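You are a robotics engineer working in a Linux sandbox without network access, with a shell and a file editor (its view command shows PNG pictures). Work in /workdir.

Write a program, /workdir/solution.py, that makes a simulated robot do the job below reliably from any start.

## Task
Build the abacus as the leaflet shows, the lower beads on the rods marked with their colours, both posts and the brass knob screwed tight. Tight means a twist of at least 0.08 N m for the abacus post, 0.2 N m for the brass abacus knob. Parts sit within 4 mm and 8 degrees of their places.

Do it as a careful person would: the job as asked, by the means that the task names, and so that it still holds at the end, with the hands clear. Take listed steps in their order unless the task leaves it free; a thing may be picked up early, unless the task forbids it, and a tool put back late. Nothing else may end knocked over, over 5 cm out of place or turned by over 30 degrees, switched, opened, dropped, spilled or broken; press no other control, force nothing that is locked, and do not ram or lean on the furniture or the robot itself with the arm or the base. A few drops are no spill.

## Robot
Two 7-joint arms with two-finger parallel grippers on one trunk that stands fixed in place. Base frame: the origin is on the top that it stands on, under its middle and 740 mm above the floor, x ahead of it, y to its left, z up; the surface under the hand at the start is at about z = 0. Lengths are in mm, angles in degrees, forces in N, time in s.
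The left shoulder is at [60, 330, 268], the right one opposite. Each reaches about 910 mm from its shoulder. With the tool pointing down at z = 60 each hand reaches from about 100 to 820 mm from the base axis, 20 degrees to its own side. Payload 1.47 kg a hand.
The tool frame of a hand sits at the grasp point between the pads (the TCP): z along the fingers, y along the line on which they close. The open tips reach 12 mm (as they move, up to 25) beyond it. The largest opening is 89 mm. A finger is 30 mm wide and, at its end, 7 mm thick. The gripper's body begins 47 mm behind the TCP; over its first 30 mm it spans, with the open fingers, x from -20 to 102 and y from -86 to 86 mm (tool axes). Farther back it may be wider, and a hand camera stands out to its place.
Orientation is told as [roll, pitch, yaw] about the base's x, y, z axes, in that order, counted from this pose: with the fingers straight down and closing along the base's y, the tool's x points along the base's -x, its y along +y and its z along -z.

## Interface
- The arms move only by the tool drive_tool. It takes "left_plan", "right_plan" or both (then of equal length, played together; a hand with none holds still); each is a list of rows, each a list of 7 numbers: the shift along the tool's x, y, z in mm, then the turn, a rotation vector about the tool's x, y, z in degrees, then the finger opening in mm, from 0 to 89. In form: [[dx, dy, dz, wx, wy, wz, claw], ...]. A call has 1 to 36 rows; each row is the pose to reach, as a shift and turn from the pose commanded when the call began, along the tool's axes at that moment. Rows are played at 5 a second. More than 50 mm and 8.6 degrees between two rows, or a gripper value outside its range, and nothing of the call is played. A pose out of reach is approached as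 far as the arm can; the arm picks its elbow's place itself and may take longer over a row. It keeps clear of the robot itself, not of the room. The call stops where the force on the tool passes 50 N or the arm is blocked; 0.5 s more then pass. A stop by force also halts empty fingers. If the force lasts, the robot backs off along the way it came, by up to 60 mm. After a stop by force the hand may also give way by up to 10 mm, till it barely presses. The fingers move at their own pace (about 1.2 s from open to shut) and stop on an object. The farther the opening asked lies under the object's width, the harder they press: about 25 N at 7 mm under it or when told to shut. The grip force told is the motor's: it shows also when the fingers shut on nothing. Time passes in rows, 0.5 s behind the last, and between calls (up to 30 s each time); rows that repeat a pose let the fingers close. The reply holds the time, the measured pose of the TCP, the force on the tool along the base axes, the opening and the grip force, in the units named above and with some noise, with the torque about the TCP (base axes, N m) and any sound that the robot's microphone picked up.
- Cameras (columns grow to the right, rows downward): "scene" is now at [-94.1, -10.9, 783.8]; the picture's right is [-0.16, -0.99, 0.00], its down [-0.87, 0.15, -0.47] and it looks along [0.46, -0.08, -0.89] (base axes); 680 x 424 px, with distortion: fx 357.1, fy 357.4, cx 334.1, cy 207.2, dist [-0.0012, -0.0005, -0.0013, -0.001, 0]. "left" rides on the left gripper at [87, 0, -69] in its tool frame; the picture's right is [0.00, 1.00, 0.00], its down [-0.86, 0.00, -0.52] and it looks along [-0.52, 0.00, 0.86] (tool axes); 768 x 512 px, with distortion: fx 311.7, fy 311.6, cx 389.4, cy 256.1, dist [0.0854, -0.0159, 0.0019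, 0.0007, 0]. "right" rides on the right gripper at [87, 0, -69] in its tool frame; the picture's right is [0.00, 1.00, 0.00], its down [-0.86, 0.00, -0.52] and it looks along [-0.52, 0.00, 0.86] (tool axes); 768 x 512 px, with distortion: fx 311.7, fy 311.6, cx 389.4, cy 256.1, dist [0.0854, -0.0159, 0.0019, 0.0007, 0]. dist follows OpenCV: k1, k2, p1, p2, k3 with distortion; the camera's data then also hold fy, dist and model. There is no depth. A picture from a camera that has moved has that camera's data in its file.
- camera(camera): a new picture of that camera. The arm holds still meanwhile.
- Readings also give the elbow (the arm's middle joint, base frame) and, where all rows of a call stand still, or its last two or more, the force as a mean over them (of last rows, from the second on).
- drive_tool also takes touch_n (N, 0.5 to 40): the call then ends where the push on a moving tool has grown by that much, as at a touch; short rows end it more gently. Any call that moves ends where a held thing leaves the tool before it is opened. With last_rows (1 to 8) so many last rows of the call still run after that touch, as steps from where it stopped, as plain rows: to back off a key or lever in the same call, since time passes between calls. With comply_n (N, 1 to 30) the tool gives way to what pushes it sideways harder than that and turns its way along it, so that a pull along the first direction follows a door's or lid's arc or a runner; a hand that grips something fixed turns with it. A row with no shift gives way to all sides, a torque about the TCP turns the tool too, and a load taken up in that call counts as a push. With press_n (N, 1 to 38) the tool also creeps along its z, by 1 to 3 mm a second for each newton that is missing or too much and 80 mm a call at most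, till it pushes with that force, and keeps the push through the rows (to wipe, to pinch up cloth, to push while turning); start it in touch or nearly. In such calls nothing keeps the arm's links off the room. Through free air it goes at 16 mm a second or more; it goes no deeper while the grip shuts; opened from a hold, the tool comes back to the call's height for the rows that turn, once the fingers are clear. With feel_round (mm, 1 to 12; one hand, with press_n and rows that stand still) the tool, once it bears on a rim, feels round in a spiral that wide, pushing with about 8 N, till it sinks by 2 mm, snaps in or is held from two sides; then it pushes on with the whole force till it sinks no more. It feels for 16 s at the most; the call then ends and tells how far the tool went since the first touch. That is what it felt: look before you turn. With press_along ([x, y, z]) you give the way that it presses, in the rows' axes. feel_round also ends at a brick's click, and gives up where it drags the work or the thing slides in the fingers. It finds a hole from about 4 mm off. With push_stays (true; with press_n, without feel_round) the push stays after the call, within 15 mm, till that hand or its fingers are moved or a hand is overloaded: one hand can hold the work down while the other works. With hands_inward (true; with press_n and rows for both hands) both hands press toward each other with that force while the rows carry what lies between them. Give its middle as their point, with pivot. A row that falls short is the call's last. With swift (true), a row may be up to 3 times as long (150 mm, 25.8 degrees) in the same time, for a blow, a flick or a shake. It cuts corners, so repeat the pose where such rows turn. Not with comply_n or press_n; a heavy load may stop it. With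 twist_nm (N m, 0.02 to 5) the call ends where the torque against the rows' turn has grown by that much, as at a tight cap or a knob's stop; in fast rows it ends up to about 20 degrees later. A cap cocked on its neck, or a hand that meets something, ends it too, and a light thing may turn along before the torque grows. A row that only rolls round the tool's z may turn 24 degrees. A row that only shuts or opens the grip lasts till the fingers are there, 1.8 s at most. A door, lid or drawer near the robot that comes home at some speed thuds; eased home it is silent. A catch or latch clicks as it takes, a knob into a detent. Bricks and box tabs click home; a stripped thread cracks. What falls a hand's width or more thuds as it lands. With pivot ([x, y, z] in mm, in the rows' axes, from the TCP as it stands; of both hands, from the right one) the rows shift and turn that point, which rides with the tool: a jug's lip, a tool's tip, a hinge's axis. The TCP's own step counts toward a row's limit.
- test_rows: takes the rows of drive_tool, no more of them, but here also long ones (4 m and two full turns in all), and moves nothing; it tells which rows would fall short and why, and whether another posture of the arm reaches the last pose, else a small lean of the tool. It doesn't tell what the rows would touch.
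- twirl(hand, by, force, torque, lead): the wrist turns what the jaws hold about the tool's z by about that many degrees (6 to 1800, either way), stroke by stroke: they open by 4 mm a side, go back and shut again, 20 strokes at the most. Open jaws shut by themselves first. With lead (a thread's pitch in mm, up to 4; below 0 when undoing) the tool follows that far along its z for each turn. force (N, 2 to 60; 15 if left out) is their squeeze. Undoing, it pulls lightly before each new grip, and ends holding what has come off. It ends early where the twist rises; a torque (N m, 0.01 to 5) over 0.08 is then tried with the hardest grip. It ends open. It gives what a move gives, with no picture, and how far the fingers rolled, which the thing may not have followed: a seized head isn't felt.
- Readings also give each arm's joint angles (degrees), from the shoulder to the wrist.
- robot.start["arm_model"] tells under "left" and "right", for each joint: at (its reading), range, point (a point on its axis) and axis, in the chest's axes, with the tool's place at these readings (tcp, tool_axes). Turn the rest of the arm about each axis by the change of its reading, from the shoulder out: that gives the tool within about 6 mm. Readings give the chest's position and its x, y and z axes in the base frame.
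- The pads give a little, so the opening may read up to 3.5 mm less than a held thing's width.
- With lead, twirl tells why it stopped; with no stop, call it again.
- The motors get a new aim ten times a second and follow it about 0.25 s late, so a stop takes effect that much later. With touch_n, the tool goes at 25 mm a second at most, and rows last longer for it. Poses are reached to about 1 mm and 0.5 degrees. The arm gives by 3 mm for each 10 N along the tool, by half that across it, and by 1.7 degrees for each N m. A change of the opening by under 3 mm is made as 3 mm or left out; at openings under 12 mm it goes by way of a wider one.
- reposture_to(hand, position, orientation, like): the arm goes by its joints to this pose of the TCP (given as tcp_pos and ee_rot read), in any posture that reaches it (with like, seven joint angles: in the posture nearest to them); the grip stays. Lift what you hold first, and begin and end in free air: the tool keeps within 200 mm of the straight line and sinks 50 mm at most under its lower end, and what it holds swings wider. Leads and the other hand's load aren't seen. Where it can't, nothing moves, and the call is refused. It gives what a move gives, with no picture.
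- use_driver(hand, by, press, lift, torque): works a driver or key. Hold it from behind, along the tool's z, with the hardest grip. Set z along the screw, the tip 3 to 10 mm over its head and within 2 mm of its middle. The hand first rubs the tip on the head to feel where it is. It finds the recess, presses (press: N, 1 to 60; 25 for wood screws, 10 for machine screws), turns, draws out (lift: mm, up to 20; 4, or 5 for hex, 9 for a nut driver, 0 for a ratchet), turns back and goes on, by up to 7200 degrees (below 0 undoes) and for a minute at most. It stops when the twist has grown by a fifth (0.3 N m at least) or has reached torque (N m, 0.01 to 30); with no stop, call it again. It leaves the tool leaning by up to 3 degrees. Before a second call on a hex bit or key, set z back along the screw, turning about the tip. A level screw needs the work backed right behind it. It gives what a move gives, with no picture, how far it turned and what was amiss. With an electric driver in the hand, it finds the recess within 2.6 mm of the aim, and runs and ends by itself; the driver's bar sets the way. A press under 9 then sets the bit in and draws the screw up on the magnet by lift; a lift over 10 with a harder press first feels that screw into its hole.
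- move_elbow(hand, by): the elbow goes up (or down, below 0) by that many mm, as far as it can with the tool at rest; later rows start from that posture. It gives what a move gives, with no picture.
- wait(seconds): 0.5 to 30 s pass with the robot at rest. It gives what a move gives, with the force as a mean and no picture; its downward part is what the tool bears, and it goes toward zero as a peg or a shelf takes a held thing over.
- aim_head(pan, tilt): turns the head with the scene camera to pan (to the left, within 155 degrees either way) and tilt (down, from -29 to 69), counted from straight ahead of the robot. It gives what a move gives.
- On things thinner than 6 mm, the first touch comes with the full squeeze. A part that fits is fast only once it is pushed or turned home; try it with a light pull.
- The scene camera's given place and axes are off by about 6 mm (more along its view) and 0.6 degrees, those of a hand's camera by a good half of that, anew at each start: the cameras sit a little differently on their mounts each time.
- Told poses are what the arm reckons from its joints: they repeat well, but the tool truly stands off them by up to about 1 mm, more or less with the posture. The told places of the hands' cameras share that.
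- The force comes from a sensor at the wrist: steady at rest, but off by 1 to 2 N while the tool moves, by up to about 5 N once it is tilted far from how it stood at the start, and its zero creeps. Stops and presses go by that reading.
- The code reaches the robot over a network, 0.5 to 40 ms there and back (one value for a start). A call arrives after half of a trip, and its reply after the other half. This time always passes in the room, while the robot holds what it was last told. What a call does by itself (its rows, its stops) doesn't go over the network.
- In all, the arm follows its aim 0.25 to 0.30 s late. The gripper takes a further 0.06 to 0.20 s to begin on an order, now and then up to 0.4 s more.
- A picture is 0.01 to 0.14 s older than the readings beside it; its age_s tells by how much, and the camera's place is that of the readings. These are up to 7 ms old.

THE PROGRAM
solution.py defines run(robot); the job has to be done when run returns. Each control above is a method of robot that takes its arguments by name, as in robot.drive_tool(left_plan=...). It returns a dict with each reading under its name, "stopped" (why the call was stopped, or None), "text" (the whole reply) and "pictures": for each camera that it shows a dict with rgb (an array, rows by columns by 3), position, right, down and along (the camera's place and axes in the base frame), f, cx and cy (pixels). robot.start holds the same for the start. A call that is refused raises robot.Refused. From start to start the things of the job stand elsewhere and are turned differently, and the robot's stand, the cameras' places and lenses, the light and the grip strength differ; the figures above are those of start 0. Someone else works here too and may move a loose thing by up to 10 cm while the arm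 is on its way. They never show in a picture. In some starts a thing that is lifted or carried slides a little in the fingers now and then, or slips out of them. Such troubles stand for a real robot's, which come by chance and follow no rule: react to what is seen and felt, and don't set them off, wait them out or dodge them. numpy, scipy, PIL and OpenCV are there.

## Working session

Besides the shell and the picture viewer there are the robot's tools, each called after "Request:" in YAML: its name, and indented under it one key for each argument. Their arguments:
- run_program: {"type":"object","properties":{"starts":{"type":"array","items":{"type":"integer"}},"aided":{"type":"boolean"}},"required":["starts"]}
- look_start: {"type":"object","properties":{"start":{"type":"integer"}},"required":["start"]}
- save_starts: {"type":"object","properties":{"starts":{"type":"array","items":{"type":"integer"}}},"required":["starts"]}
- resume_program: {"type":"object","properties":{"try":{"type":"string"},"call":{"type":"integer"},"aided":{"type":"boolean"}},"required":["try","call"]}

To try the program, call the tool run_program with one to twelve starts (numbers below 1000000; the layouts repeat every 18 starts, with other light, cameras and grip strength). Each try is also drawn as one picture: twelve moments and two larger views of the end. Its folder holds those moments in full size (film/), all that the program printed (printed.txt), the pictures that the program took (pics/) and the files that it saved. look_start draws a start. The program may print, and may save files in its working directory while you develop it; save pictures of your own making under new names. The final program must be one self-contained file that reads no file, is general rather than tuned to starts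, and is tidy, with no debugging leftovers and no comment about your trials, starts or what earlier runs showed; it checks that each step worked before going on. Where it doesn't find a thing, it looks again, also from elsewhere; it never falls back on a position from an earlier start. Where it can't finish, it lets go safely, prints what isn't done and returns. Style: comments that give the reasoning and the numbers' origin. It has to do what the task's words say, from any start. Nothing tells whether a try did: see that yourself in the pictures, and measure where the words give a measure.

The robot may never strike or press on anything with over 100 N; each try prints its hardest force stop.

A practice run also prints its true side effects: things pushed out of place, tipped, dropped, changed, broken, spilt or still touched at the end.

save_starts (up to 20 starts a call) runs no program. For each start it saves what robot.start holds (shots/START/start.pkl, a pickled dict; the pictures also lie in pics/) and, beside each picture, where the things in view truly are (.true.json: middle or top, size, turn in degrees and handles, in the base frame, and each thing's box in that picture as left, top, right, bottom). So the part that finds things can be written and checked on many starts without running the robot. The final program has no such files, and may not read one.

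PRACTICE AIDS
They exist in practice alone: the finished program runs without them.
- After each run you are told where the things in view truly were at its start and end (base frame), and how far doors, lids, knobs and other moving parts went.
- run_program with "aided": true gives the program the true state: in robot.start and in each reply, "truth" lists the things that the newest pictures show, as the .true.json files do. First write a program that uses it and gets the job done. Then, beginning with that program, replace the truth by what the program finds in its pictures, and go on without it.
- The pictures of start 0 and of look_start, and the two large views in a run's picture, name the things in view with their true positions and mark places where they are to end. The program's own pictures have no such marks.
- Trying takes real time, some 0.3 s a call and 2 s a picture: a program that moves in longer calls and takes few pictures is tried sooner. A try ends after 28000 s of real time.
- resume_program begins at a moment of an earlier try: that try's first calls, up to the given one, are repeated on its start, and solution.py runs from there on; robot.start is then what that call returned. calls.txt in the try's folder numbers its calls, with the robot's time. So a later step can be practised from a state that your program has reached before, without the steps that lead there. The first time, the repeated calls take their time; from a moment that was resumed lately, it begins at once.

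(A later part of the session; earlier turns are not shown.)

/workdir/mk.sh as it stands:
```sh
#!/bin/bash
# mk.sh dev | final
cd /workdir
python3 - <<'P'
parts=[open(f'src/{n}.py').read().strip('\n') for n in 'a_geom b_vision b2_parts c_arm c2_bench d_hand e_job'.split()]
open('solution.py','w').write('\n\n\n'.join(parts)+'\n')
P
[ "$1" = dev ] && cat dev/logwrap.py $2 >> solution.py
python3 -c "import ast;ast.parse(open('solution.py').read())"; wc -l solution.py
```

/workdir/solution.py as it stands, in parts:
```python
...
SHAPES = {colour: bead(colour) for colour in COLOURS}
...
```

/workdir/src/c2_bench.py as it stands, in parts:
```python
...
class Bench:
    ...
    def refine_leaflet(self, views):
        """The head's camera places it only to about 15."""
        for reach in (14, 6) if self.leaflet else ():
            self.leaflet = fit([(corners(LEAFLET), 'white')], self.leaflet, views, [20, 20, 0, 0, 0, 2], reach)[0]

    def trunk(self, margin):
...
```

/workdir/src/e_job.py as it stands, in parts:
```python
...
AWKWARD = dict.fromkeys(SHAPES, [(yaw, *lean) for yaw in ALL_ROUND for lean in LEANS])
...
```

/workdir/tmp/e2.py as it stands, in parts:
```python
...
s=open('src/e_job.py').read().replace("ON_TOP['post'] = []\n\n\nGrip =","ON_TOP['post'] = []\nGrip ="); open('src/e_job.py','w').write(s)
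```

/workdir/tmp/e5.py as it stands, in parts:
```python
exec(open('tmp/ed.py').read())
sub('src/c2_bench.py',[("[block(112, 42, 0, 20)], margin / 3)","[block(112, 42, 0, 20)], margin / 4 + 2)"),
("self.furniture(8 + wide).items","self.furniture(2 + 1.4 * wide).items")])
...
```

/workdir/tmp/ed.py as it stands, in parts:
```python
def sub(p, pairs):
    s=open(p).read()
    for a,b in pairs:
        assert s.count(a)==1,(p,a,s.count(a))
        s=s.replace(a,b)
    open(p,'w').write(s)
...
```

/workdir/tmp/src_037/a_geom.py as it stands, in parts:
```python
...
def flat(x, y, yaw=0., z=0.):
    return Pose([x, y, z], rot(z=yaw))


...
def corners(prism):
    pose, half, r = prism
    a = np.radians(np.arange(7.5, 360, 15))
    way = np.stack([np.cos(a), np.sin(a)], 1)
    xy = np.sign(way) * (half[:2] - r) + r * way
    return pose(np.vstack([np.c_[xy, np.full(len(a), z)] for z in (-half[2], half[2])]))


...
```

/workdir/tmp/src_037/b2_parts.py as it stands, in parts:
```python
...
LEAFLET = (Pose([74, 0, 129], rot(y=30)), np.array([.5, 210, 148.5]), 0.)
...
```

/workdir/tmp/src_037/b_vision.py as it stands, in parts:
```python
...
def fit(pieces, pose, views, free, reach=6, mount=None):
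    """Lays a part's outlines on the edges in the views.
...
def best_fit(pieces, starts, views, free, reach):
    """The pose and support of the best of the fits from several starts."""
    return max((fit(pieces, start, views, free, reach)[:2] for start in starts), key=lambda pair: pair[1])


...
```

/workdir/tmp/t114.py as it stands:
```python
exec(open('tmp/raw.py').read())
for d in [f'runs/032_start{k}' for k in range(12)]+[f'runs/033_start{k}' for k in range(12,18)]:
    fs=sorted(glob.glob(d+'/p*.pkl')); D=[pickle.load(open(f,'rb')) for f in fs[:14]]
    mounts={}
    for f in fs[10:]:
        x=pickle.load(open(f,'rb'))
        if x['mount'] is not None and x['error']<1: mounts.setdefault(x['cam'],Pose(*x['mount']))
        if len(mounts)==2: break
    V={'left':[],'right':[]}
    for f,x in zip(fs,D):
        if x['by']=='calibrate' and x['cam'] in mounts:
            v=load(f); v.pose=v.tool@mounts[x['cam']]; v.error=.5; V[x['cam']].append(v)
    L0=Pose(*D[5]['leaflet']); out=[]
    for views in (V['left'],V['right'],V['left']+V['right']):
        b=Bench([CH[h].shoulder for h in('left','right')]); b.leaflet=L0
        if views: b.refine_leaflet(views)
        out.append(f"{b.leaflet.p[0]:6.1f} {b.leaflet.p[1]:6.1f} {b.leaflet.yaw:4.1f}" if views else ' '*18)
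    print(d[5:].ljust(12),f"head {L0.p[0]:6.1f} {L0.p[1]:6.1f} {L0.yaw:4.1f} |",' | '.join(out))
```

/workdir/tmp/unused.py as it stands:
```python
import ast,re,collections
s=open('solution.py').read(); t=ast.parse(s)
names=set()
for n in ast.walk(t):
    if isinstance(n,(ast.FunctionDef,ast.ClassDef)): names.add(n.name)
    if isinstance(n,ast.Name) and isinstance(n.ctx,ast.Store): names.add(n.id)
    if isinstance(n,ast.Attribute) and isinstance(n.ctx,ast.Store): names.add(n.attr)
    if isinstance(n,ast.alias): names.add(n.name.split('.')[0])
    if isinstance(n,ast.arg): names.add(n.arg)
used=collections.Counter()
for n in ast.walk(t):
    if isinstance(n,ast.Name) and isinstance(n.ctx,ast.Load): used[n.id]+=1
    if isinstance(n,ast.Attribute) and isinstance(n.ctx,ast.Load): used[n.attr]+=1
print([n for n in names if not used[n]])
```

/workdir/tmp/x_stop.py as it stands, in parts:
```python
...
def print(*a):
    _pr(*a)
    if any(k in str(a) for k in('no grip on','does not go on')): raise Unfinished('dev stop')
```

View /workdir/tmp/o.png

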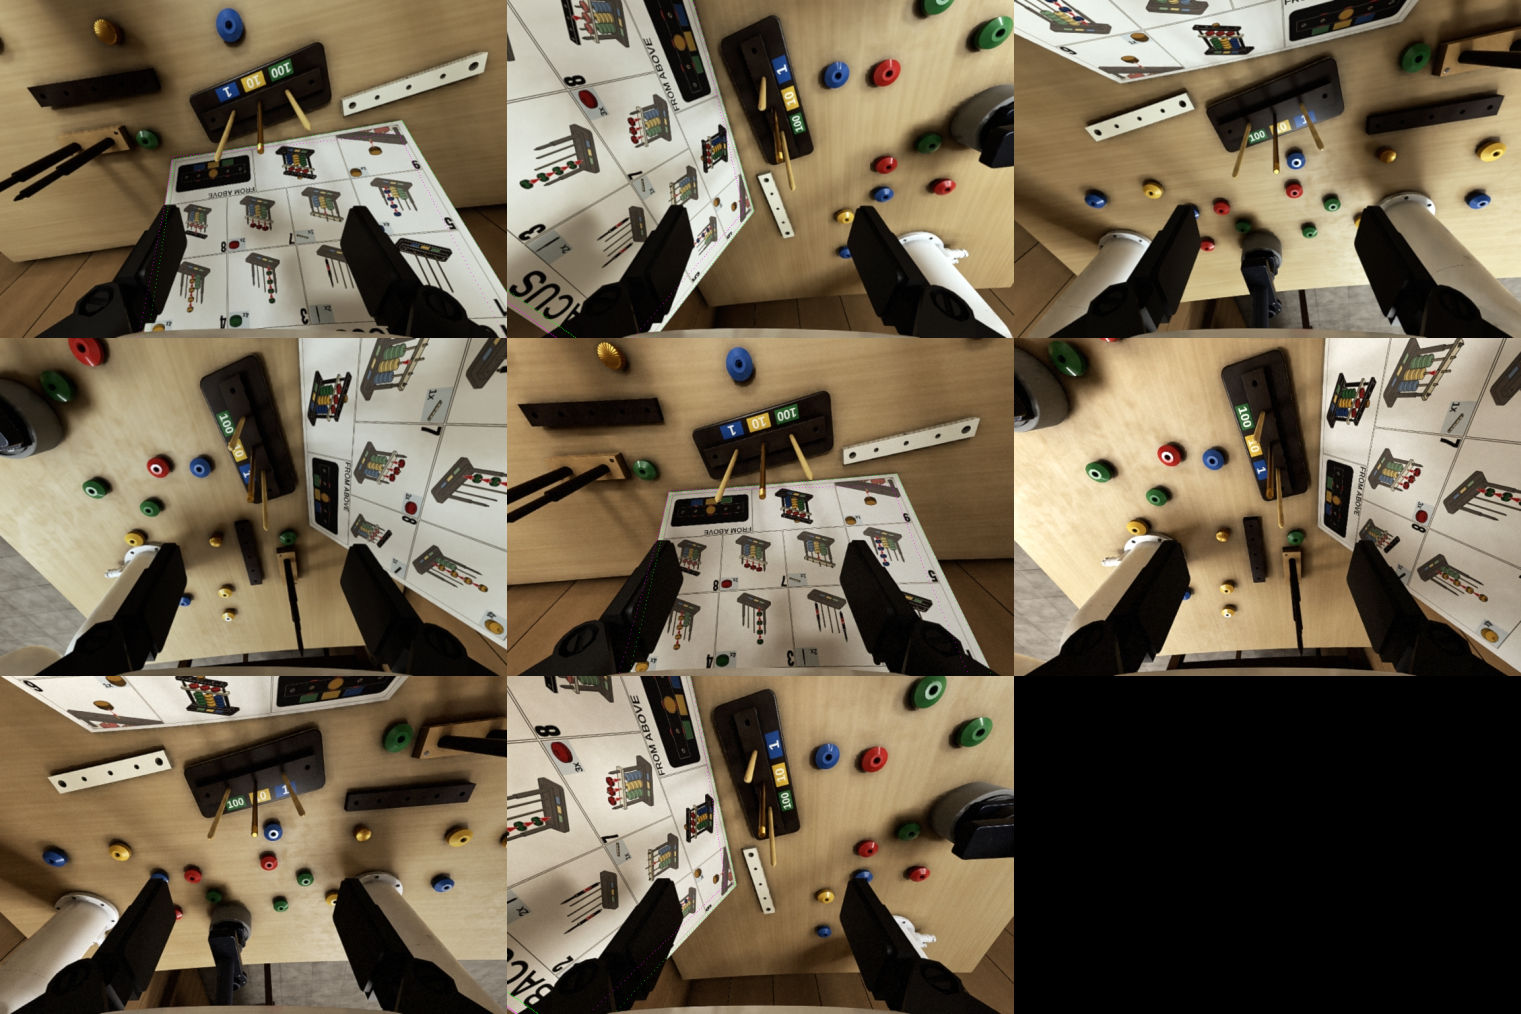

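```bash
cd /workdir && grep -n "def best_fit" -A5 src/b_vision.py; cat > tmp/e6.py <<'E'
exec(open('tmp/ed.py').read())
sub('src/c2_bench.py',[('''        """The head's camera places it only to about 15."""
        for reach in (14, 6) if self.leaflet else ():
            self.leaflet = fit([(corners(LEAFLET), 'white')], self.leaflet, views, [20, 20, 0, 0, 0, 2], reach)[0]
''','''        """The head's camera places it only to about 18, and from there the print can pass for its rim."""
        for reach in (14, 6) if self.leaflet else ():
            starts = [self.leaflet @ flat(x * reach / 2, y * reach) for x in (0, -1, 1, -2, 2) for y in (0, -1, 1)]
            self.leaflet = best_fit([(corners(LEAFLET), 'white')], starts, views, [20, 20, 0, 0, 0, 2], reach)[0]
''')])
E
python3 tmp/e6.py && ./mk.sh final && time python3 tmp/t114.py
```

```text
214:def best_fit(pieces, starts, views, free, reach):
215-    """The pose and support of the best of the fits from several starts."""
216-    return max((fit(pieces, start, views, free, reach)[:2] for start in starts), key=lambda pair: pair[1])
217-
218-
219-def fit_resting(pieces, pose, height, view, free, reach):
1891 solution.py
032_start0   head  584.0  -38.7  2.3 |  577.6  -37.3  2.2 |  577.8  -38.6  2.0 |  577.8  -38.6  2.1
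032_start1   head  595.4   17.2  0.6 |  594.8   24.6  0.1 |  595.3   22.5  0.2 |  595.1   22.6  0.2
032_start2   head  497.1  -73.1  0.0 |  494.1  -76.4  0.5 |  494.7  -80.5 -0.1 |  494.5  -80.7  0.1
032_start3   head  541.7 -124.9 -0.0 |  545.3 -125.8  0.3 |  542.7 -132.4  0.5 |  545.3 -129.4  0.2
032_start4   head  584.2  -70.0  0.2 |  583.6  -67.3  0.4 |  583.4  -66.2  0.6 |  583.4  -65.8  0.6
032_start5   head  500.3  -40.5 -1.2 |  495.8  -32.2 -0.4 |  495.3  -25.4  0.2 |  495.7  -32.4 -0.2
032_start6   head  529.5  -59.8  2.1 |  531.2  -61.1  2.9 |  531.7  -62.7  2.5 |  531.3  -61.1  2.8
032_start7   head  594.3  -24.9 -0.7 |  595.4  -27.3 -0.3 |  595.2  -32.1 -0.4 |  595.3  -32.2 -0.4
032_start8   head  597.1 -193.2  0.4 |  595.5 -177.6  0.1 |  596.7 -182.8 -0.3 |  596.5 -182.8 -0.2
032_start9   head  600.6  275.1 -0.6 |  594.8  270.5 -0.1 |  597.0  272.6  0.1 |  595.3  272.0  0.1
032_start10  head  590.2   83.8 -1.1 |  595.5  132.5 -0.2 |  595.4   72.1 -0.4 |  595.4   73.6 -0.2
032_start11  head  603.0  -35.3 -0.9 |  595.5  -26.9 -0.1 |  595.3  -30.2 -0.2 |  595.4  -30.8 -0.2
033_start12  head  583.5  -24.7 -0.1 |                    |  596.1  -25.3  0.1 |  596.1  -25.3  0.1
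033_start13  head  446.8  -73.5  0.3 |  427.9  -66.5  0.6 |  428.0  -65.1  0.6 |  428.0  -65.1  0.6
033_start14  head  580.9  -29.8 -0.3 |  583.6  -33.0 -0.4 |  583.7  -33.3 -0.4 |  583.7  -33.2 -0.4
033_start15  head  577.2 -151.0  3.9 |                    |  576.7 -154.9  4.1 |  576.7 -154.9  4.1
033_start16  head  605.1   70.1 -0.1 |  594.5   70.0  0.1 |  595.9   68.7 -0.5 |  594.7   70.0  0.1
033_start17  head  595.6  161.9  1.0 |  596.0  168.4 -0.0 |  595.6  166.4 -0.3 |  595.7  168.8 -0.2
real	0m33.721s
user	0m33.391s
sys	0m0.633s
```

```bash
cd /workdir && cat > tmp/e7.py <<'E'
exec(open('tmp/ed.py').read())
sub('src/c2_bench.py',[('''            starts = [self.leaflet @ flat(x * reach / 2, y * reach) for x in (0, -1, 1, -2, 2) for y in (0, -1, 1)]
''','''            starts = [self.leaflet @ flat(x * reach, 0) for x in (0, -.5, .5, -1, 1)]
''')])
E
python3 tmp/e7.py && ./mk.sh final && time python3 tmp/t114.py; sed -i 's#^for d in .*#for d in sorted(glob.glob("runs/03[567]_start*")+glob.glob("runs/033_start[0-7]")+glob.glob("runs/02[5-9]_start*")):#' tmp/t114.py; python3 tmp/t114.py 2>&1 | awk '{split($1,a,"start"); print a[2]%18, $0}' | sort -n
```

```text
1891 solution.py
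032_start0   head  584.0  -38.7  2.3 |  577.6  -37.3  2.2 |  577.8  -38.5  2.0 |  577.8  -38.6  2.1
032_start1   head  595.4   17.2  0.6 |  594.8   24.6  0.1 |  595.3   22.5  0.2 |  595.1   22.7  0.2
032_start2   head  497.1  -73.1  0.0 |  494.1  -76.4  0.5 |  494.6  -80.5 -0.1 |  494.5  -75.4  0.2
032_start3   head  541.7 -124.9 -0.0 |  545.3 -125.9  0.4 |  542.7 -132.4  0.5 |  545.3 -129.4  0.2
032_start4   head  584.2  -70.0  0.2 |  583.6  -67.3  0.4 |  583.4  -66.1  0.6 |  583.5  -67.3  0.5
032_start5   head  500.3  -40.5 -1.2 |  495.8  -32.2 -0.4 |  495.3  -25.1  0.1 |  495.7  -32.4 -0.2
032_start6   head  529.5  -59.8  2.1 |  531.2  -61.1  2.9 |  531.7  -62.7  2.5 |  531.5  -62.7  2.8
032_start7   head  594.3  -24.9 -0.7 |  595.4  -27.5 -0.3 |  595.2  -32.1 -0.4 |  595.3  -32.2 -0.4
032_start8   head  597.1 -193.2  0.4 |  595.5 -177.7  0.2 |  596.6 -182.7 -0.3 |  596.5 -182.8 -0.2
032_start9   head  600.6  275.1 -0.6 |  594.8  270.5 -0.1 |  597.0  272.6  0.1 |  595.3  271.9  0.1
032_start10  head  590.2   83.8 -1.1 |  595.5   66.2 -0.1 |  595.4   72.1 -0.4 |  595.4   73.6 -0.2
032_start11  head  603.0  -35.3 -0.9 |  595.5  -26.9 -0.1 |  595.3  -30.2 -0.2 |  595.4  -30.8 -0.2
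033_start12  head  583.5  -24.7 -0.1 |                    |  596.1  -25.3  0.1 |  596.1  -25.3  0.1
033_start13  head  446.8  -73.5  0.3 |  427.9  -66.5  0.6 |  428.0  -65.1  0.6 |  427.9  -65.1  0.6
033_start14  head  580.9  -29.8 -0.3 |  583.6  -32.9 -0.4 |  583.7  -33.2 -0.4 |  583.7  -33.2 -0.4
033_start15  head  577.2 -151.0  3.9 |                    |  576.7 -154.9  4.1 |  576.7 -154.9  4.1
033_start16  head  605.1   70.1 -0.1 |  594.5   70.0  0.1 |  596.0   68.7 -0.4 |  594.7   70.0  0.1
033_start17  head  595.6  161.9  1.0 |  596.0  168.4 -0.0 |  595.6  166.4 -0.3 |  595.8  168.9 -0.2
0              ~^^^
0     L0=Pose(*D[5]['leaflet']); out=[]
0   File "/workdir/tmp/t114.py", line 13, in <module>
0 026_start54  head  574.9  -40.5  1.9 |  577.7  -36.5  2.2 |  577.1  -37.9  2.0 |  577.6  -37.8  2.2
0 IndexError: list index out of range
0 Traceback (most recent call last):
1 026_start55  head  590.8   20.8 -0.2 |  594.2   17.7  0.3 |  594.8   23.7  0.1 |  594.5   23.2  0.2
2 025_start38  head  506.0  -67.0  0.1 |                    |  494.9  -80.9 -0.1 |  494.9  -80.9 -0.1
2 026_start56  head  498.1  -75.0 -0.8 |  494.2  -77.9 -0.2 |  495.0  -81.5 -0.1 |  492.6  -82.0  0.6
3 026_start57  head  555.5 -125.7 -3.0 |  545.3 -126.3 -0.0 |  545.0 -131.3 -0.2 |  545.2 -131.5 -0.1
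6 025_start42  head  548.9  -69.2  2.9 |                    |                    |                   
6 026_start60  head  529.7  -56.3  2.9 |  531.8  -62.1  2.6 |  531.3  -62.3  2.4 |  531.5  -62.2  2.5
7 025_start43  head  601.2  -36.4  1.0 |                    |                    |                   
8 025_start26  head  588.0 -174.2 -0.1 |                    |  595.2 -182.5 -0.3 |  595.2 -182.5 -0.3
10 025_start46  head  600.3   62.6  0.1 |  595.3   73.9  0.4 |  595.3   74.1  0.1 |  595.4   73.8  0.2
11 026_start47  head  590.4  -29.0  0.4 |  595.0  -27.2 -0.1 |  595.1  -26.4 -0.1 |  595.1  -26.7 -0.1
12 025_start30  head  590.5  -18.8 -0.1 |                    |  594.8  -25.5  0.4 |  594.8  -25.5  0.4
12 026_start48  head  584.1  -33.5 -0.3 |  596.0  -27.3 -0.3 |  594.3  -26.1  0.1 |  594.7  -31.3  0.1
13 026_start49  head  423.1  -73.1  0.0 |  427.9  -66.1  0.7 |  428.0  -65.0  0.7 |  428.0  -65.1  0.7
14 025_start32  head  580.9  -18.1 -0.2 |                    |  581.5  -29.9  0.5 |  581.5  -29.9  0.5
14 026_start50  head  589.3  -36.5  0.0 |  582.2  -32.0  0.1 |  583.3  -31.9 -0.1 |  582.8  -31.9 -0.0
15 026_start51  head  562.2 -149.8  4.7 |  576.5 -154.8  4.2 |  577.9 -155.9  3.7 |  577.2 -155.1  3.9
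16 026_start52  head  609.0   66.7 -0.3 |  595.4   68.4 -0.5 |  595.4   69.1 -0.3 |  595.4   68.4 -0.4
17 025_start35  head  593.0  181.3 -0.2 |  592.3  168.9 -0.5 |  595.6  167.5 -0.1 |  592.3  169.0 -0.5
17 026_start53  head  590.9  163.3 -1.0 |  595.2  167.8  0.1 |  595.3  168.6  0.3 |  595.3  167.6  0.2
real	0m15.658s
user	0m15.246s
sys	0m0.568s
```

```bash
cd /workdir && cat src/a_geom.py src/b2_parts.py && sed -n 1,163p src/b_vision.py
```

```text
"""Builds the toy abacus: two posts, twelve lower beads, the beam, three red beads, the rail, the knob.

Every part is found in a survey, measured from close by, gripped, measured again in the fingers
against the base, lowered with a touch guard and looked at once it is in place.  Units: mm, degrees, N.
"""
import contextlib
import copy
import functools
import itertools
from collections import Counter, namedtuple

import cv2
import numpy as np
from scipy.spatial.transform import Rotation

# ---------------------------------------------------------------------------------- geometry

DOWN = np.diag([-1., 1., -1.])      # the tool's axes at orientation [0, 0, 0]
UP = np.array([0., 0., 1.])


def rot(x=0., y=0., z=0.):
    return Rotation.from_rotvec([x, y, z], degrees=True).as_matrix()


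def orthonormal(m):
    u, _, v = np.linalg.svd(np.array(m, float))
    return u @ v


def norm(v):
    return np.linalg.norm(v, axis=-1)


def ramp(x, lo, hi):
    """0 at lo, 1 at hi, linear between."""
    return np.clip((x - lo) / (hi - lo), 0, 1)


class Pose:
    """A place p and axes R (columns).  pose @ pose composes, pose(points) transforms."""

    def __init__(self, p=(0, 0, 0), R=np.eye(3)):
        self.p, self.R = np.array(p, float), R

    def __matmul__(self, other):
        return Pose(self(other.p), self.R @ other.R)

    def __call__(self, points):
        return np.asarray(points, float) @ self.R.T + self.p

    def inv(self):
        return Pose(-self.R.T @ self.p, self.R.T)

    def moved(self, shift):
        return Pose(self.p + shift, self.R)

    def nudged(self, step):
        """Shifted and turned by six numbers in its own axes."""
        return self @ Pose(step[:3], rot(*step[3:]))

    def step_to(self, other):
        """The six numbers that nudge this pose into the other."""
        way = self.inv() @ other
        return np.r_[way.p, Rotation.from_matrix(way.R).as_rotvec(degrees=True)]

    def near(self, other, distance, angle):
        step = self.step_to(other)
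        return norm(step[:3]) < distance and norm(step[3:]) < angle

    def carry(self, balls):
        """Transforms balls, given as rows of x, y, z and radius."""
        return np.c_[self(balls[:, :3]), balls[:, 3]]

    @property
    def yaw(self):
        return np.degrees(np.arctan2(self.R[1, 0], self.R[0, 0]))

    @property
    def tilt(self):
        return np.degrees(np.arccos(np.clip(self.R[2, 2], -1, 1)))


def flat(x, y, yaw=0., z=0.):
    return Pose([x, y, z], rot(z=yaw))


def block(length, width, z0, z1, x=0., y=0., corner=0.):
    """An upright prism over a rectangle with round corners: pose, half sizes, corner radius."""
    return Pose([x, y, (z0 + z1) / 2]), np.array([length, width, z1 - z0]) / 2, corner


def drum(diameter, z0, z1, x=0., y=0.):
    return block(diameter, diameter, z0, z1, x, y, diameter / 2)


def corners(prism):
    pose, half, r = prism
    a = np.radians(np.arange(7.5, 360, 15))
    way = np.stack([np.cos(a), np.sin(a)], 1)
    xy = np.sign(way) * (half[:2] - r) + r * way
    return pose(np.vstack([np.c_[xy, np.full(len(a), z)] for z in (-half[2], half[2])]))


def balls_round(prisms):
    """A row of balls along each prism's longest side that about encloses it."""
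    rows = []
    for pose, half, corner in prisms:
        long = half.argmax()
        radius = half[:2].max() + 1.5 if corner else norm(np.delete(half, long)) + 1
        end = max(half[long] - radius / 2, 0) if half[long] > radius else 0
        centres = np.outer(np.linspace(-end, end, int(2 * end / max(radius, 10)) + 1), np.eye(3)[long])
        rows.append(pose.carry(np.c_[centres, np.full(len(centres), radius)]))
    return np.vstack(rows)


def rim_distance(xy, half, r):
    """Signed distance to a rectangle with round corners."""
    d = np.abs(xy) - half + np.asarray(r)[..., None]
    return norm(np.maximum(d, 0)) + np.minimum(d.max(-1), 0) - r


class Solids:
    """Prisms to keep clear of, each with the margin that it asks for."""

    def __init__(self, items=()):
        self.items = list(items)

    def add(self, pose, prisms, margin):
        self.items += [(pose @ own, half, r, margin) for own, half, r in prisms]
        return self

    def distance(self, points):
        """Distance of each point to the nearest prism, less its margin."""
        points = np.asarray(points, np.float32)
        best = np.full(points.shape[:-1], 1e3, np.float32)
        for pose, half, r, margin in self.items:
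            local = np.abs((points - pose.p.astype(np.float32)) @ pose.R.astype(np.float32))
            near = (local < half + margin + 120).all(-1)     # no ball of the robot is this large
            if near.any():
                local = local[near]
                d = np.stack([rim_distance(local[:, :2], half[:2], r), local[:, 2] - half[2]], -1)
                d = norm(np.maximum(d, 0)) + np.minimum(d.max(-1), 0) - margin
                best[near] = np.minimum(best[near], d)
        return best

    def hide(self, eye, point):
        """Whether the line of sight from the eye to the point meets a prism."""
        return self.distance(np.linspace(point, eye, int(norm(eye - point) / 4) + 2)).min() < 0


# ------------------------------------------------------------------------------------- parts
# All sizes were measured in calibrated pictures.  A part's axes sit at the middle of its
# underside, x along its length.

def lathe(*profile, x=0.):
    """Vertices of a turned piece from (diameter, height) pairs."""
    return np.vstack([corners(drum(d, z, z, x))[:24] for d, z in profile])


def rings(*profile, x=0.):
    """Creases and rims as pieces without a tone, from (diameter, height) pairs."""
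    return [(lathe(ring, x=x), None) for ring in profile]


class Shape(namedtuple('Shape', 'prisms silhouette lines tone stencil width hold')):
    """prisms: its bulk.  silhouette, lines: the pieces for a first and for a final fit.
    tone, stencil: what scan looks for.  width: what the fingers close on.
    hold: height of the TCP over its underside when it is gripped.
    """

    @property
    def long(self):
        return self.stencil[0] > self.stencil[1]

    def fit(self, pose, views, free, reach):
        """The silhouette draws the part in; shadow and gloss blur it, so rims and holes have the last word."""
        caught = fit(self.silhouette, pose, views, free, reach)[0]
        starts = [caught, pose]
        if self.long and free[1] > 3:       # a bar's shadow can pass for one of its sides
            starts += [caught @ flat(0, y) for y in (-3, 3, -6, 6)] + [fit(self.lines, pose, views, free, reach)[0]]
        return best_fit(self.lines, starts, views, free, 3)


RODS, POST_HOLES = (-44, 0, 44), (-81, 81)
ROD_TIPS = (192, 206, 192)
PLATE_TOP, STRIP_TOP, BEAM_SEAT, RAIL_SEAT, KNOB_SEAT = 16, 32, 130, 180, 194
POST_SEAT = 21          # underside of a post's stud when it is screwed home
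POST_IN_STAND = 9
BEAD_HEIGHT, KNOB_HEIGHT = 20, 17
LOW_HOLD = 26.5         # the finger tips then clear the table by 2 mm
COLOURS = ('green', 'yellow', 'blue', 'red')
BARS = ('beam', 'rail')


def bar(width, height, tone, holes):
    prism = block(190, width, 0, height)
    lines = [(corners(prism), None)] + [ring for x, d in holes for ring in rings((d, height), x=x)]
    return Shape([prism], [(corners(prism), tone)], lines, tone, (190, width, 0, [height - 4]), width, LOW_HOLD)


def bead(colour):
    silhouette = [(lathe((18, 0), (36, 6), (36, 14), (18, 20)), colour)]
    return Shape([drum(36, 0, 20)], silhouette, silhouette + rings((36, 14), (18, 20), (10.3, 20)),
                 colour, (36, 36, 18, [10]), 36, LOW_HOLD)


KNOB_WALL = [(lathe((27.4, 4), (27.4, 16)), 'yellow')]
POST_SHAFT = [(lathe((16, 11), (16, 109)), 'dim'), (lathe((10, 109), (10, 159)), 'dim')]
POST_LINES = POST_SHAFT + rings((16, 109)) + [(lathe((5.6, 159), (5.6, 164), (2, 170)), None)]   # seen in the fingers
SHAPES = {colour: bead(colour) for colour in COLOURS}
SHAPES['beam'] = bar(26, 12, 'white', [(x, 7) for x in RODS] + [(x, 11) for x in POST_HOLES])
SHAPES['rail'] = bar(30, 14, 'dark', [(x, 7) for x in RODS + POST_HOLES])
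SHAPES['knob'] = Shape([drum(28, 0, 16)], KNOB_WALL, KNOB_WALL + rings((27.4, 16)),
                       'yellow', (27, 27, 13.5, [10]), 27.5, LOW_HOLD)
SHAPES['post'] = Shape([drum(6, 0, 11), drum(16, 11, 109), drum(10, 109, 170)], POST_SHAFT, POST_SHAFT,
                       'dark', (16, 16, 8, range(25, 165, 18)), 10, 159)
# A post that has slipped from the fingers comes to lie on its shaft; here x points to its tip.
FALLEN = Pose([-85, 0, 8], rot(y=90))
FALLEN_LINES = [(FALLEN(vertices), None)
                for vertices, _ in [*POST_SHAFT, POST_LINES[-1], (lathe((6, 0), (6, 11)), None)]]
SHAPES['fallen'] = Shape([block(170, 16, 0, 16)], [(vertices, 'dark') for vertices, _ in FALLEN_LINES[:2]],
                         FALLEN_LINES, 'dark', (156, 14, 0, [8]), 16, LOW_HOLD)


class Tumble(namedtuple('Tumble', 'shape turns free margin')):
    """How a part may lie after a fall.  turns: about its middle, to start a fit from.  free: as for fit.
    margin: with that freedom even a flat part finds a fit that is better by so much.
    """

    def settle(self, pose, height, view, radii):
        """Fits a pose that is about right, with its lowest point at this height."""
        for radius in radii:
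            eye = pose.inv()(view.pose.p) - self.shape.stencil[3][0] * UP
            lines = self.shape.lines if abs(eye[2]) > .35 * norm(eye) else self.shape.silhouette    # no rim shows
            pose, support = fit_resting(lines, pose, height, view, self.free, radius)
        return pose, support - .07 * (height > 0)       # from afar the height hardly shows

    def fits(self, pose, view, reach):
        """Poses and their support, from a flat pose at about the right place."""
        middle = Pose(self.shape.stencil[3][0] * UP)
        for turn, height in itertools.product(self.turns, (0, PERCH)):
            start = pose @ middle @ Pose(R=turn) @ middle.inv()
            start = fit_resting(self.shape.silhouette, start, height, view, [*self.free[:3], 0, 0, 0], reach)[0]
            yield self.settle(start, height, view, (reach / 2 + 2, 3, 3))

    def refit(self, pose, view, reach):
        """The same from an earlier reading.  That one stands unless this view clearly shows otherwise."""
        lowest = pose(np.vstack([piece for piece, _ in self.shape.silhouette]))[:, 2].min()
        pose, support = self.settle(pose, PERCH * (lowest > PERCH / 2), view, (reach / 2 + 2, 3))
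        return pose, support + .13


PERCH = 17      # a part may lie on other parts, which are 12 to 20 high
LEANING = [rot()] + [rot(z=yaw) @ rot(y=tilt) for yaw in range(0, 360, 45) for tilt in (35, 65, 90)]
PITCHED = [rot(y=tilt) for tilt in (0, -7, 7, -14, 14)]
ON_EDGE = [rot(x=90), rot(x=-90)]
KNOB_BODY = [(lathe((17.7, 0), (27.4, 6), (27.4, 16), (2, 18)), 'yellow')]
TUMBLES = {kind: Tumble(SHAPES[kind], LEANING, [6, 6, .5, 15, 15, 15], .2) for kind in COLOURS}
TUMBLES.update({kind: Tumble(SHAPES[kind], turns, [8, 8, .5, 0, 3, 6], .12)
                for kind, turns in (('fallen', PITCHED), ('beam', PITCHED + ON_EDGE), ('rail', PITCHED + ON_EDGE))})
TUMBLES['knob'] = Tumble(SHAPES['knob']._replace(silhouette=KNOB_BODY, lines=KNOB_BODY),
                         [rot(z=yaw) @ rot(y=90) for yaw in range(0, 360, 30)], [6, 6, .5, 0, 0, 15], .13)

LABELS = [block(34.4, 20.4, 16.2, 16.2, x, -29) for x in RODS]
PLATE_PIECES = [(corners(block(219, 89, 0, 14.3, corner=12)), 'black')] + [(corners(x), 'bright') for x in LABELS]
# Rods and holes are faint, so they only refine a fit; the rods reach up close to the camera.
ROD_PIECES = ([(lathe((6.1, STRIP_TOP), (6.1, 185.5), (1.5, 192), x=x), None) for x in RODS[::2]]
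              + [(lathe((6, STRIP_TOP), (6, 204), (4, 206)), None)]
              + [(lathe((7.1, STRIP_TOP), x=x), None) for x in POST_HOLES])
BASE_PRISMS = ([block(220, 90, 0, PLATE_TOP, corner=12), block(190, 30, PLATE_TOP, STRIP_TOP)]
               + [drum(6, STRIP_TOP, tip, x) for x, tip in zip(RODS, ROD_TIPS)])

TABLE_HALF = np.array([440., 650.])
# The leaflet is an A3 sheet that leans back by 30 degrees from its lower edge.
LEAFLET = (Pose([74, 0, 129], rot(y=30)), np.array([.5, 210, 148.5]), 0.)
ON_TABLE = [8, 8, 0, 0, 0, 6]       # a part that lies flat may only shift and turn

# ------------------------------------------------------------------------------------ vision

# The hand's camera in the tool's axes (columns: the picture's right, down and along).
MOUNT = Pose([87, 0, -69], np.array([[0, -.855, -.5186], [1, 0, 0], [0, -.5186, .855]]))
# Until the table's rim is found, only what lies in easy reach before the robot is taken for table.
NEAR_TABLE = flat(330, 0), np.array([330., 400.])


class View:
    """A picture with its lens and place, and maps of how much each pixel looks like each material."""

    def __init__(self, picture, table, robot, pose=None, error=12.):
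        """robot: balls that hide the room.  error: how far the camera may stand off its told place."""
        self.focal = np.array([picture['f'], picture.get('fy', picture['f'])])
        self.middle = np.array([picture['cx'], picture['cy']])
        self.dist = np.array(picture.get('dist', np.zeros(5)), float)
        self.pose = pose or Pose(picture['position'], orthonormal([picture[k] for k in ('right', 'down', 'along')]).T)
        self.error = error
        self.soft = cv2.GaussianBlur(picture['rgb'].astype(np.float32), (0, 0), .7)
        height, width = self.soft.shape[:2]
        self.grid = np.stack(np.meshgrid(np.arange(1.5, width, 4), np.arange(1.5, height, 4)), -1)
        self.free = self.uncovered(robot)
        self.cover = np.full((height, width), -1e3, np.float32)     # what lies below this height is hidden
        self.tones = self.grade(self.table_colour(*table))

    def uncovered(self, balls):
        """A map that is 0 where one of the balls (x, y, z, radius) is in the way, else 1."""
        centres, radii = (balls[:, :3] - self.pose.p).astype(np.float32), balls[:, 3].astype(np.float32)
        along = self.rays(self.grid).astype(np.float32) @ centres.T
        covered = ((along > 0) & ((centres ** 2).sum(1) - along ** 2 < radii ** 2)).any(-1)
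        return cv2.resize(1 - covered.astype(np.float32), self.soft.shape[1::-1])

    def behind(self, parts):
        """The same view, knowing that these parts (kind, pose) hide what lies lower than they do."""
        view = copy.copy(self)
        for kind, pose in parts:
            for points in (pose(corners(prism)) for prism in SHAPES[kind].prisms):
                hull = cv2.convexHull(self.project(points).astype(np.int32))
                layer = cv2.fillConvexPoly(np.full_like(self.cover, -1e3), hull, points[:, 2].min() + 2)
                view.cover = np.maximum(view.cover, cv2.dilate(layer, np.ones((7, 7), np.uint8)))
        return view

    def table_colour(self, pose, half):
        rays = self.rays(self.grid)
        ground = self.pose.p + rays * (self.pose.p[2] / np.maximum(-rays[..., 2:], 1e-3))
        wood = self.sample(self.soft, self.grid)
        on_table = (np.abs(pose.inv()(ground)[..., :2]) < half).all(-1) & (self.sample(self.free, self.grid) > .9)
        warm = (wood[..., 0] > 1.25 * wood[..., 2]) & (wood.sum(-1) > 120)
        if (on_table & warm).sum() > 200:
            warm &= on_table
        return np.median(wood[warm], 0) if warm.any() else np.float32([160, 130, 85])

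    def grade(self, wood):
        """The light's colour and the exposure drop out when a pixel is compared with the table."""
        red, green, blue = cv2.split(np.log((self.soft + 8) / (wood + 8)))
        light = (red + green) / 2
        u = red - green
        v = blue - green - .16 * light      # the table's shadows are yellower by this slope
        tones = {'red': ramp(u, .35, .7),
                 'green': ramp(u, -.2, -.45) * ramp(v, .45, .25),
                 'blue': ramp(v, .45, .75) * ramp(u, -.15, -.35)}
        plain = 1 - np.maximum(np.maximum(tones['red'], tones['green']), tones['blue'])
        tones['yellow'] = ramp(v, -.1, -.28) * ramp(light, -1.6, -1.1) * plain
        tones['white'] = ramp(v, .08, .2) * ramp(light, -.55, -.25) * plain
        tones['dark'] = ramp(v - light, .8, 1.3) * plain
        tones['bright'] = 1 - tones['dark']
        tones['dim'] = ramp(light, -.3, -1.)
        tones['black'] = np.maximum(tones['dark'], ramp(v, .14, .26) * plain)   # gloss turns it grey
        tones['table'] = np.clip(plain - tones['yellow'] - tones['white'] - tones['dark'], 0, 1)
        tones['top'] = tones['table'] * ramp(light, -.9, -.2)       # the panelling is darker wood
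        return tones

    def rays(self, pixels):
        lens = np.array([[self.focal[0], 0, self.middle[0]], [0, self.focal[1], self.middle[1]], [0, 0, 1]])
        xy = cv2.undistortPoints(pixels.reshape(-1, 1, 2), lens, self.dist).reshape(pixels.shape)
        rays = np.concatenate([xy, np.ones_like(xy[..., :1])], -1) @ self.pose.R.T
        return rays / norm(rays)[..., None]

    def project(self, points, camera=None):
        """Pixels of points; what lies behind or far aside lands outside the picture."""
        q = (camera or self.pose).inv()(points)
        depth = np.maximum(q[..., 2], 1)
        x, y = q[..., 0] / depth, q[..., 1] / depth
        r = np.minimum(x * x + y * y, 3.5)
        k1, k2, p1, p2, k3 = self.dist
        gain = 1 + r * (k1 + r * (k2 + r * k3))
        return np.stack([x * gain + 2 * p1 * x * y + p2 * (r + 2 * x * x),
                         y * gain + 2 * p2 * x * y + p1 * (r + 2 * y * y)], -1).clip(-9, 9) * self.focal + self.middle

    @staticmethod
    def sample(image, pixels):
        return cv2.remap(image, np.atleast_3d(pixels).astype(np.float32), None, cv2.INTER_LINEAR)

    def outline(self, vertices, pose):
        """Points (in the part's axes) round the outline of a convex piece, their pixels and outward normals."""
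        q = (self.pose.inv() @ pose)(vertices)
        if q[:, 2].min() < 15:
            return np.zeros((0, 3)), np.zeros((0, 2)), np.zeros((0, 2))
        plane = q[:, :2] / q[:, 2:] * self.focal
        hull = cv2.convexHull(plane.astype(np.float32), returnPoints=False)[:, 0]
        after = np.roll(hull, -1)
        side = plane[after] - plane[hull]
        ends = np.cumsum(norm(side))
        at = np.arange(1, ends[-1], np.clip(ends[-1] / 40, 1.5, 5))
        k = np.searchsorted(ends, at)
        share = 1 - (ends[k] - at) / norm(side)[k]
        points = vertices[hull[k]] + share[:, None] * (vertices[after[k]] - vertices[hull[k]])
        return points, self.project(pose(points)), side[k][:, ::-1] * [1, -1] / norm(side)[k, None]

    def edges(self, pixels, normals, tone, reach):
        """Where, along each normal, the material ends: offsets in pixels, and their weights."""
        steps = np.arange(-reach - 2, reach + 2.1, .5)
        at = pixels[:, None] + steps[:, None] * normals[:, None]
        # The colour's slope places an edge without bias; the tone, if given, says which edge is meant.
        colour = self.sample(self.soft, at)
        score = norm(colour[:, 5:-3] - colour[:, 3:-5]) * (1 - .4 * (steps[4:-4] / reach) ** 2)
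        gate = np.ones_like(score)
        if tone:
            material = self.sample(self.tones[tone], at)
            gate = ramp(material[:, :-8] - material[:, 8:], .1, .55)
        score *= gate
        each, k = np.arange(len(score)), score[:, 1:-1].argmax(1) + 1
        a, b, c = (score[each, k + j] for j in (-1, 0, 1))
        peak = (b >= a) & (b >= c) & (b > 3)
        offsets = steps[4 + k] + .25 * peak * (c - a) / np.maximum(2 * b - a - c, 1e-6)
        return offsets, peak * gate[each, k] * np.minimum(b / 10, 1)

    def level_support(self, pieces, pose):
        """The share of the outline's level stretches that lie on an edge."""
        found, total = 0, 1e-6
        for vertices, tone in pieces:
            _, pixels, normals = self.outline(vertices, pose)
            if len(pixels):
                offsets, weights = self.edges(pixels, normals, tone, 3)
                found += normals[:, 1] ** 2 @ (weights * (np.abs(offsets) < 1.5))
                total += (normals[:, 1] ** 2).sum()
        return found / total

    def crispness(self, pieces, pose):
        """How much more the colour changes across the outline than just beside it, from 0 to 1."""
        found, total = 0, 1e-6
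        for vertices, _ in pieces:
            points, pixels, normals = self.outline(vertices, pose)
            if len(points):
                colours = self.sample(self.soft, pixels[:, None] + np.arange(-4.5, 5, 3)[:, None] * normals[:, None])
                inner, across, outer = norm(np.diff(colours, axis=1)).T
                seen = self.shows(pixels, pose(points)[:, 2] + 1)
                found += seen @ ramp(across - np.maximum(inner, outer), 0, 30)
                total += seen.sum()
        return found / total

    def shows_hole(self, point):
        """Whether a level face has a hole about here: a spot far darker than all of a ring of 6.5 round it."""
        spots = point + np.array([(x, y, 0) for x in range(-4, 5) for y in range(-4, 5)])
        ring = np.array([6.5 * rot(z=angle)[0] for angle in range(0, 360, 30)])
        light = self.soft.sum(-1)
        rims = self.sample(light, self.project(spots[:, None] + ring)).min(1)
        return (self.sample(light, self.project(spots)[None])[0] < .45 * rims).any()

    def shows(self, pixels, heights):
        return (self.sample(self.free, pixels[None])[0] > .99) & (self.sample(self.cover, pixels[None])[0] < heights)
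```

```bash
cd /workdir && awk 'length>120{print FILENAME": "FNR}' solution.py; python3 tmp/unused.py; python3 -m pyflakes solution.py 2>&1 | head; grep -n -i "open(\|pickle\|truth\|debug\|trial\|start [0-9]\|run [0-9]" solution.py; sed -n 30,56p src/e_job.py
```

```text
['numpy', '__matmul__', '__call__', 'run', '_', '__init__']
python3.13: No module named pyflakes
SWIVELS = (0, -30, 30, -60, 60)
ABOVE_RODS = 228
FINGER_ROOM = 7         # between an open finger and the part that it goes down beside
CLOSE_LOOK = 60         # the last look at a part is from this far before the grip

# Grips as the tool's yaw, its tilt, its shift along the pads and how far it sinks.  From a ready one the part
# can be mounted.  An awkward one, for a part close to something tall, only serves to bring it to a better place.
ALL_ROUND, EITHER_WAY = range(0, 360, 15), (0, 180)
LEANS = [(0, 0), (0, -8), (0, 8), (-15, 0), (-26, 0), (-32, -6), (-32, -11), (20, 0), (35, 0), (50, 0), (50, 5),
         (65, 0), (65, 6), (-26, -17, 3), (-20, -19, 2)]    # the last three reach a bead against the mounted ones
READY = dict.fromkeys(SHAPES, [(yaw, 0, 0) for yaw in ALL_ROUND])
AWKWARD = dict.fromkeys(SHAPES, [(yaw, *lean) for yaw in ALL_ROUND for lean in LEANS])
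READY.update(dict.fromkeys(BARS, [(yaw, 0, 0) for yaw in EITHER_WAY]))
AWKWARD.update(dict.fromkeys(BARS, list(itertools.product(EITHER_WAY, (0, -26, 35, 50), (0, -40, 40, -75, 75)))))
AWKWARD['post'] = READY['post']
READY['fallen'] = [(0, 50, 0)]      # once the post is upright, the tool leans by the other 40 degrees
AWKWARD['fallen'] = list(itertools.product(EITHER_WAY, (0, -15, -26, 20, 35, 50), (0, -25, 25, -50, 50, -65, 65)))
READY['askew'] = READY['upturned'] = READY['on edge'] = []
AWKWARD['askew'] = AWKWARD['knob']
AWKWARD['on edge'] = [(yaw, 0, shift) for yaw in EITHER_WAY for shift in (0, -40, 40)]
AWKWARD['upturned'] = [(yaw, tilt, 0) for yaw in ALL_ROUND for tilt in (50, 65)]


def grip_pose(kind, yaw=0, tilt=0, shift=0, sink=0):
    """The tool in a part's axes.  A tilted finger dips with one corner, so it takes the part there."""
    a = np.radians(tilt)
    depth = 8 / (np.cos(a) + abs(np.sin(a)))
```

```bash
cd /workdir && python3 - <<'E'
exec(open('tmp/ed.py').read())
sub('src/e_job.py',[("AWKWARD['askew'] = AWKWARD['knob']\n",""),
("AWKWARD = dict.fromkeys(SHAPES, [(yaw, *lean)","AWKWARD = dict.fromkeys([*SHAPES, 'askew'], [(yaw, *lean)")])
E
./mk.sh final && awk 'length>120{print FILENAME": "FNR}' solution.py; python3 -c "
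import solution as s; print({k:len(v) for k,v in s.AWKWARD.items()})"; rm -rf __pycache__; mkdir -p tmp/src_038 && cp src/* tmp/src_038/ && cp solution.py tmp/final_038.py && tail -5 solution.py
```

```text
1890 solution.py
{'green': 360, 'yellow': 360, 'blue': 360, 'red': 360, 'beam': 40, 'rail': 40, 'knob': 360, 'post': 24, 'fallen': 84, 'askew': 360, 'on edge': 6, 'upturned': 48}
        print('The abacus is built.')
    except (Unfinished, Setback) as reason:
        left = 'everything' if job.todo is None else ', '.join(kind for kind, _ in job.todo)
        print(f'Stopped: {reason}. Not mounted: {left}.')
    job.withdraw()
```

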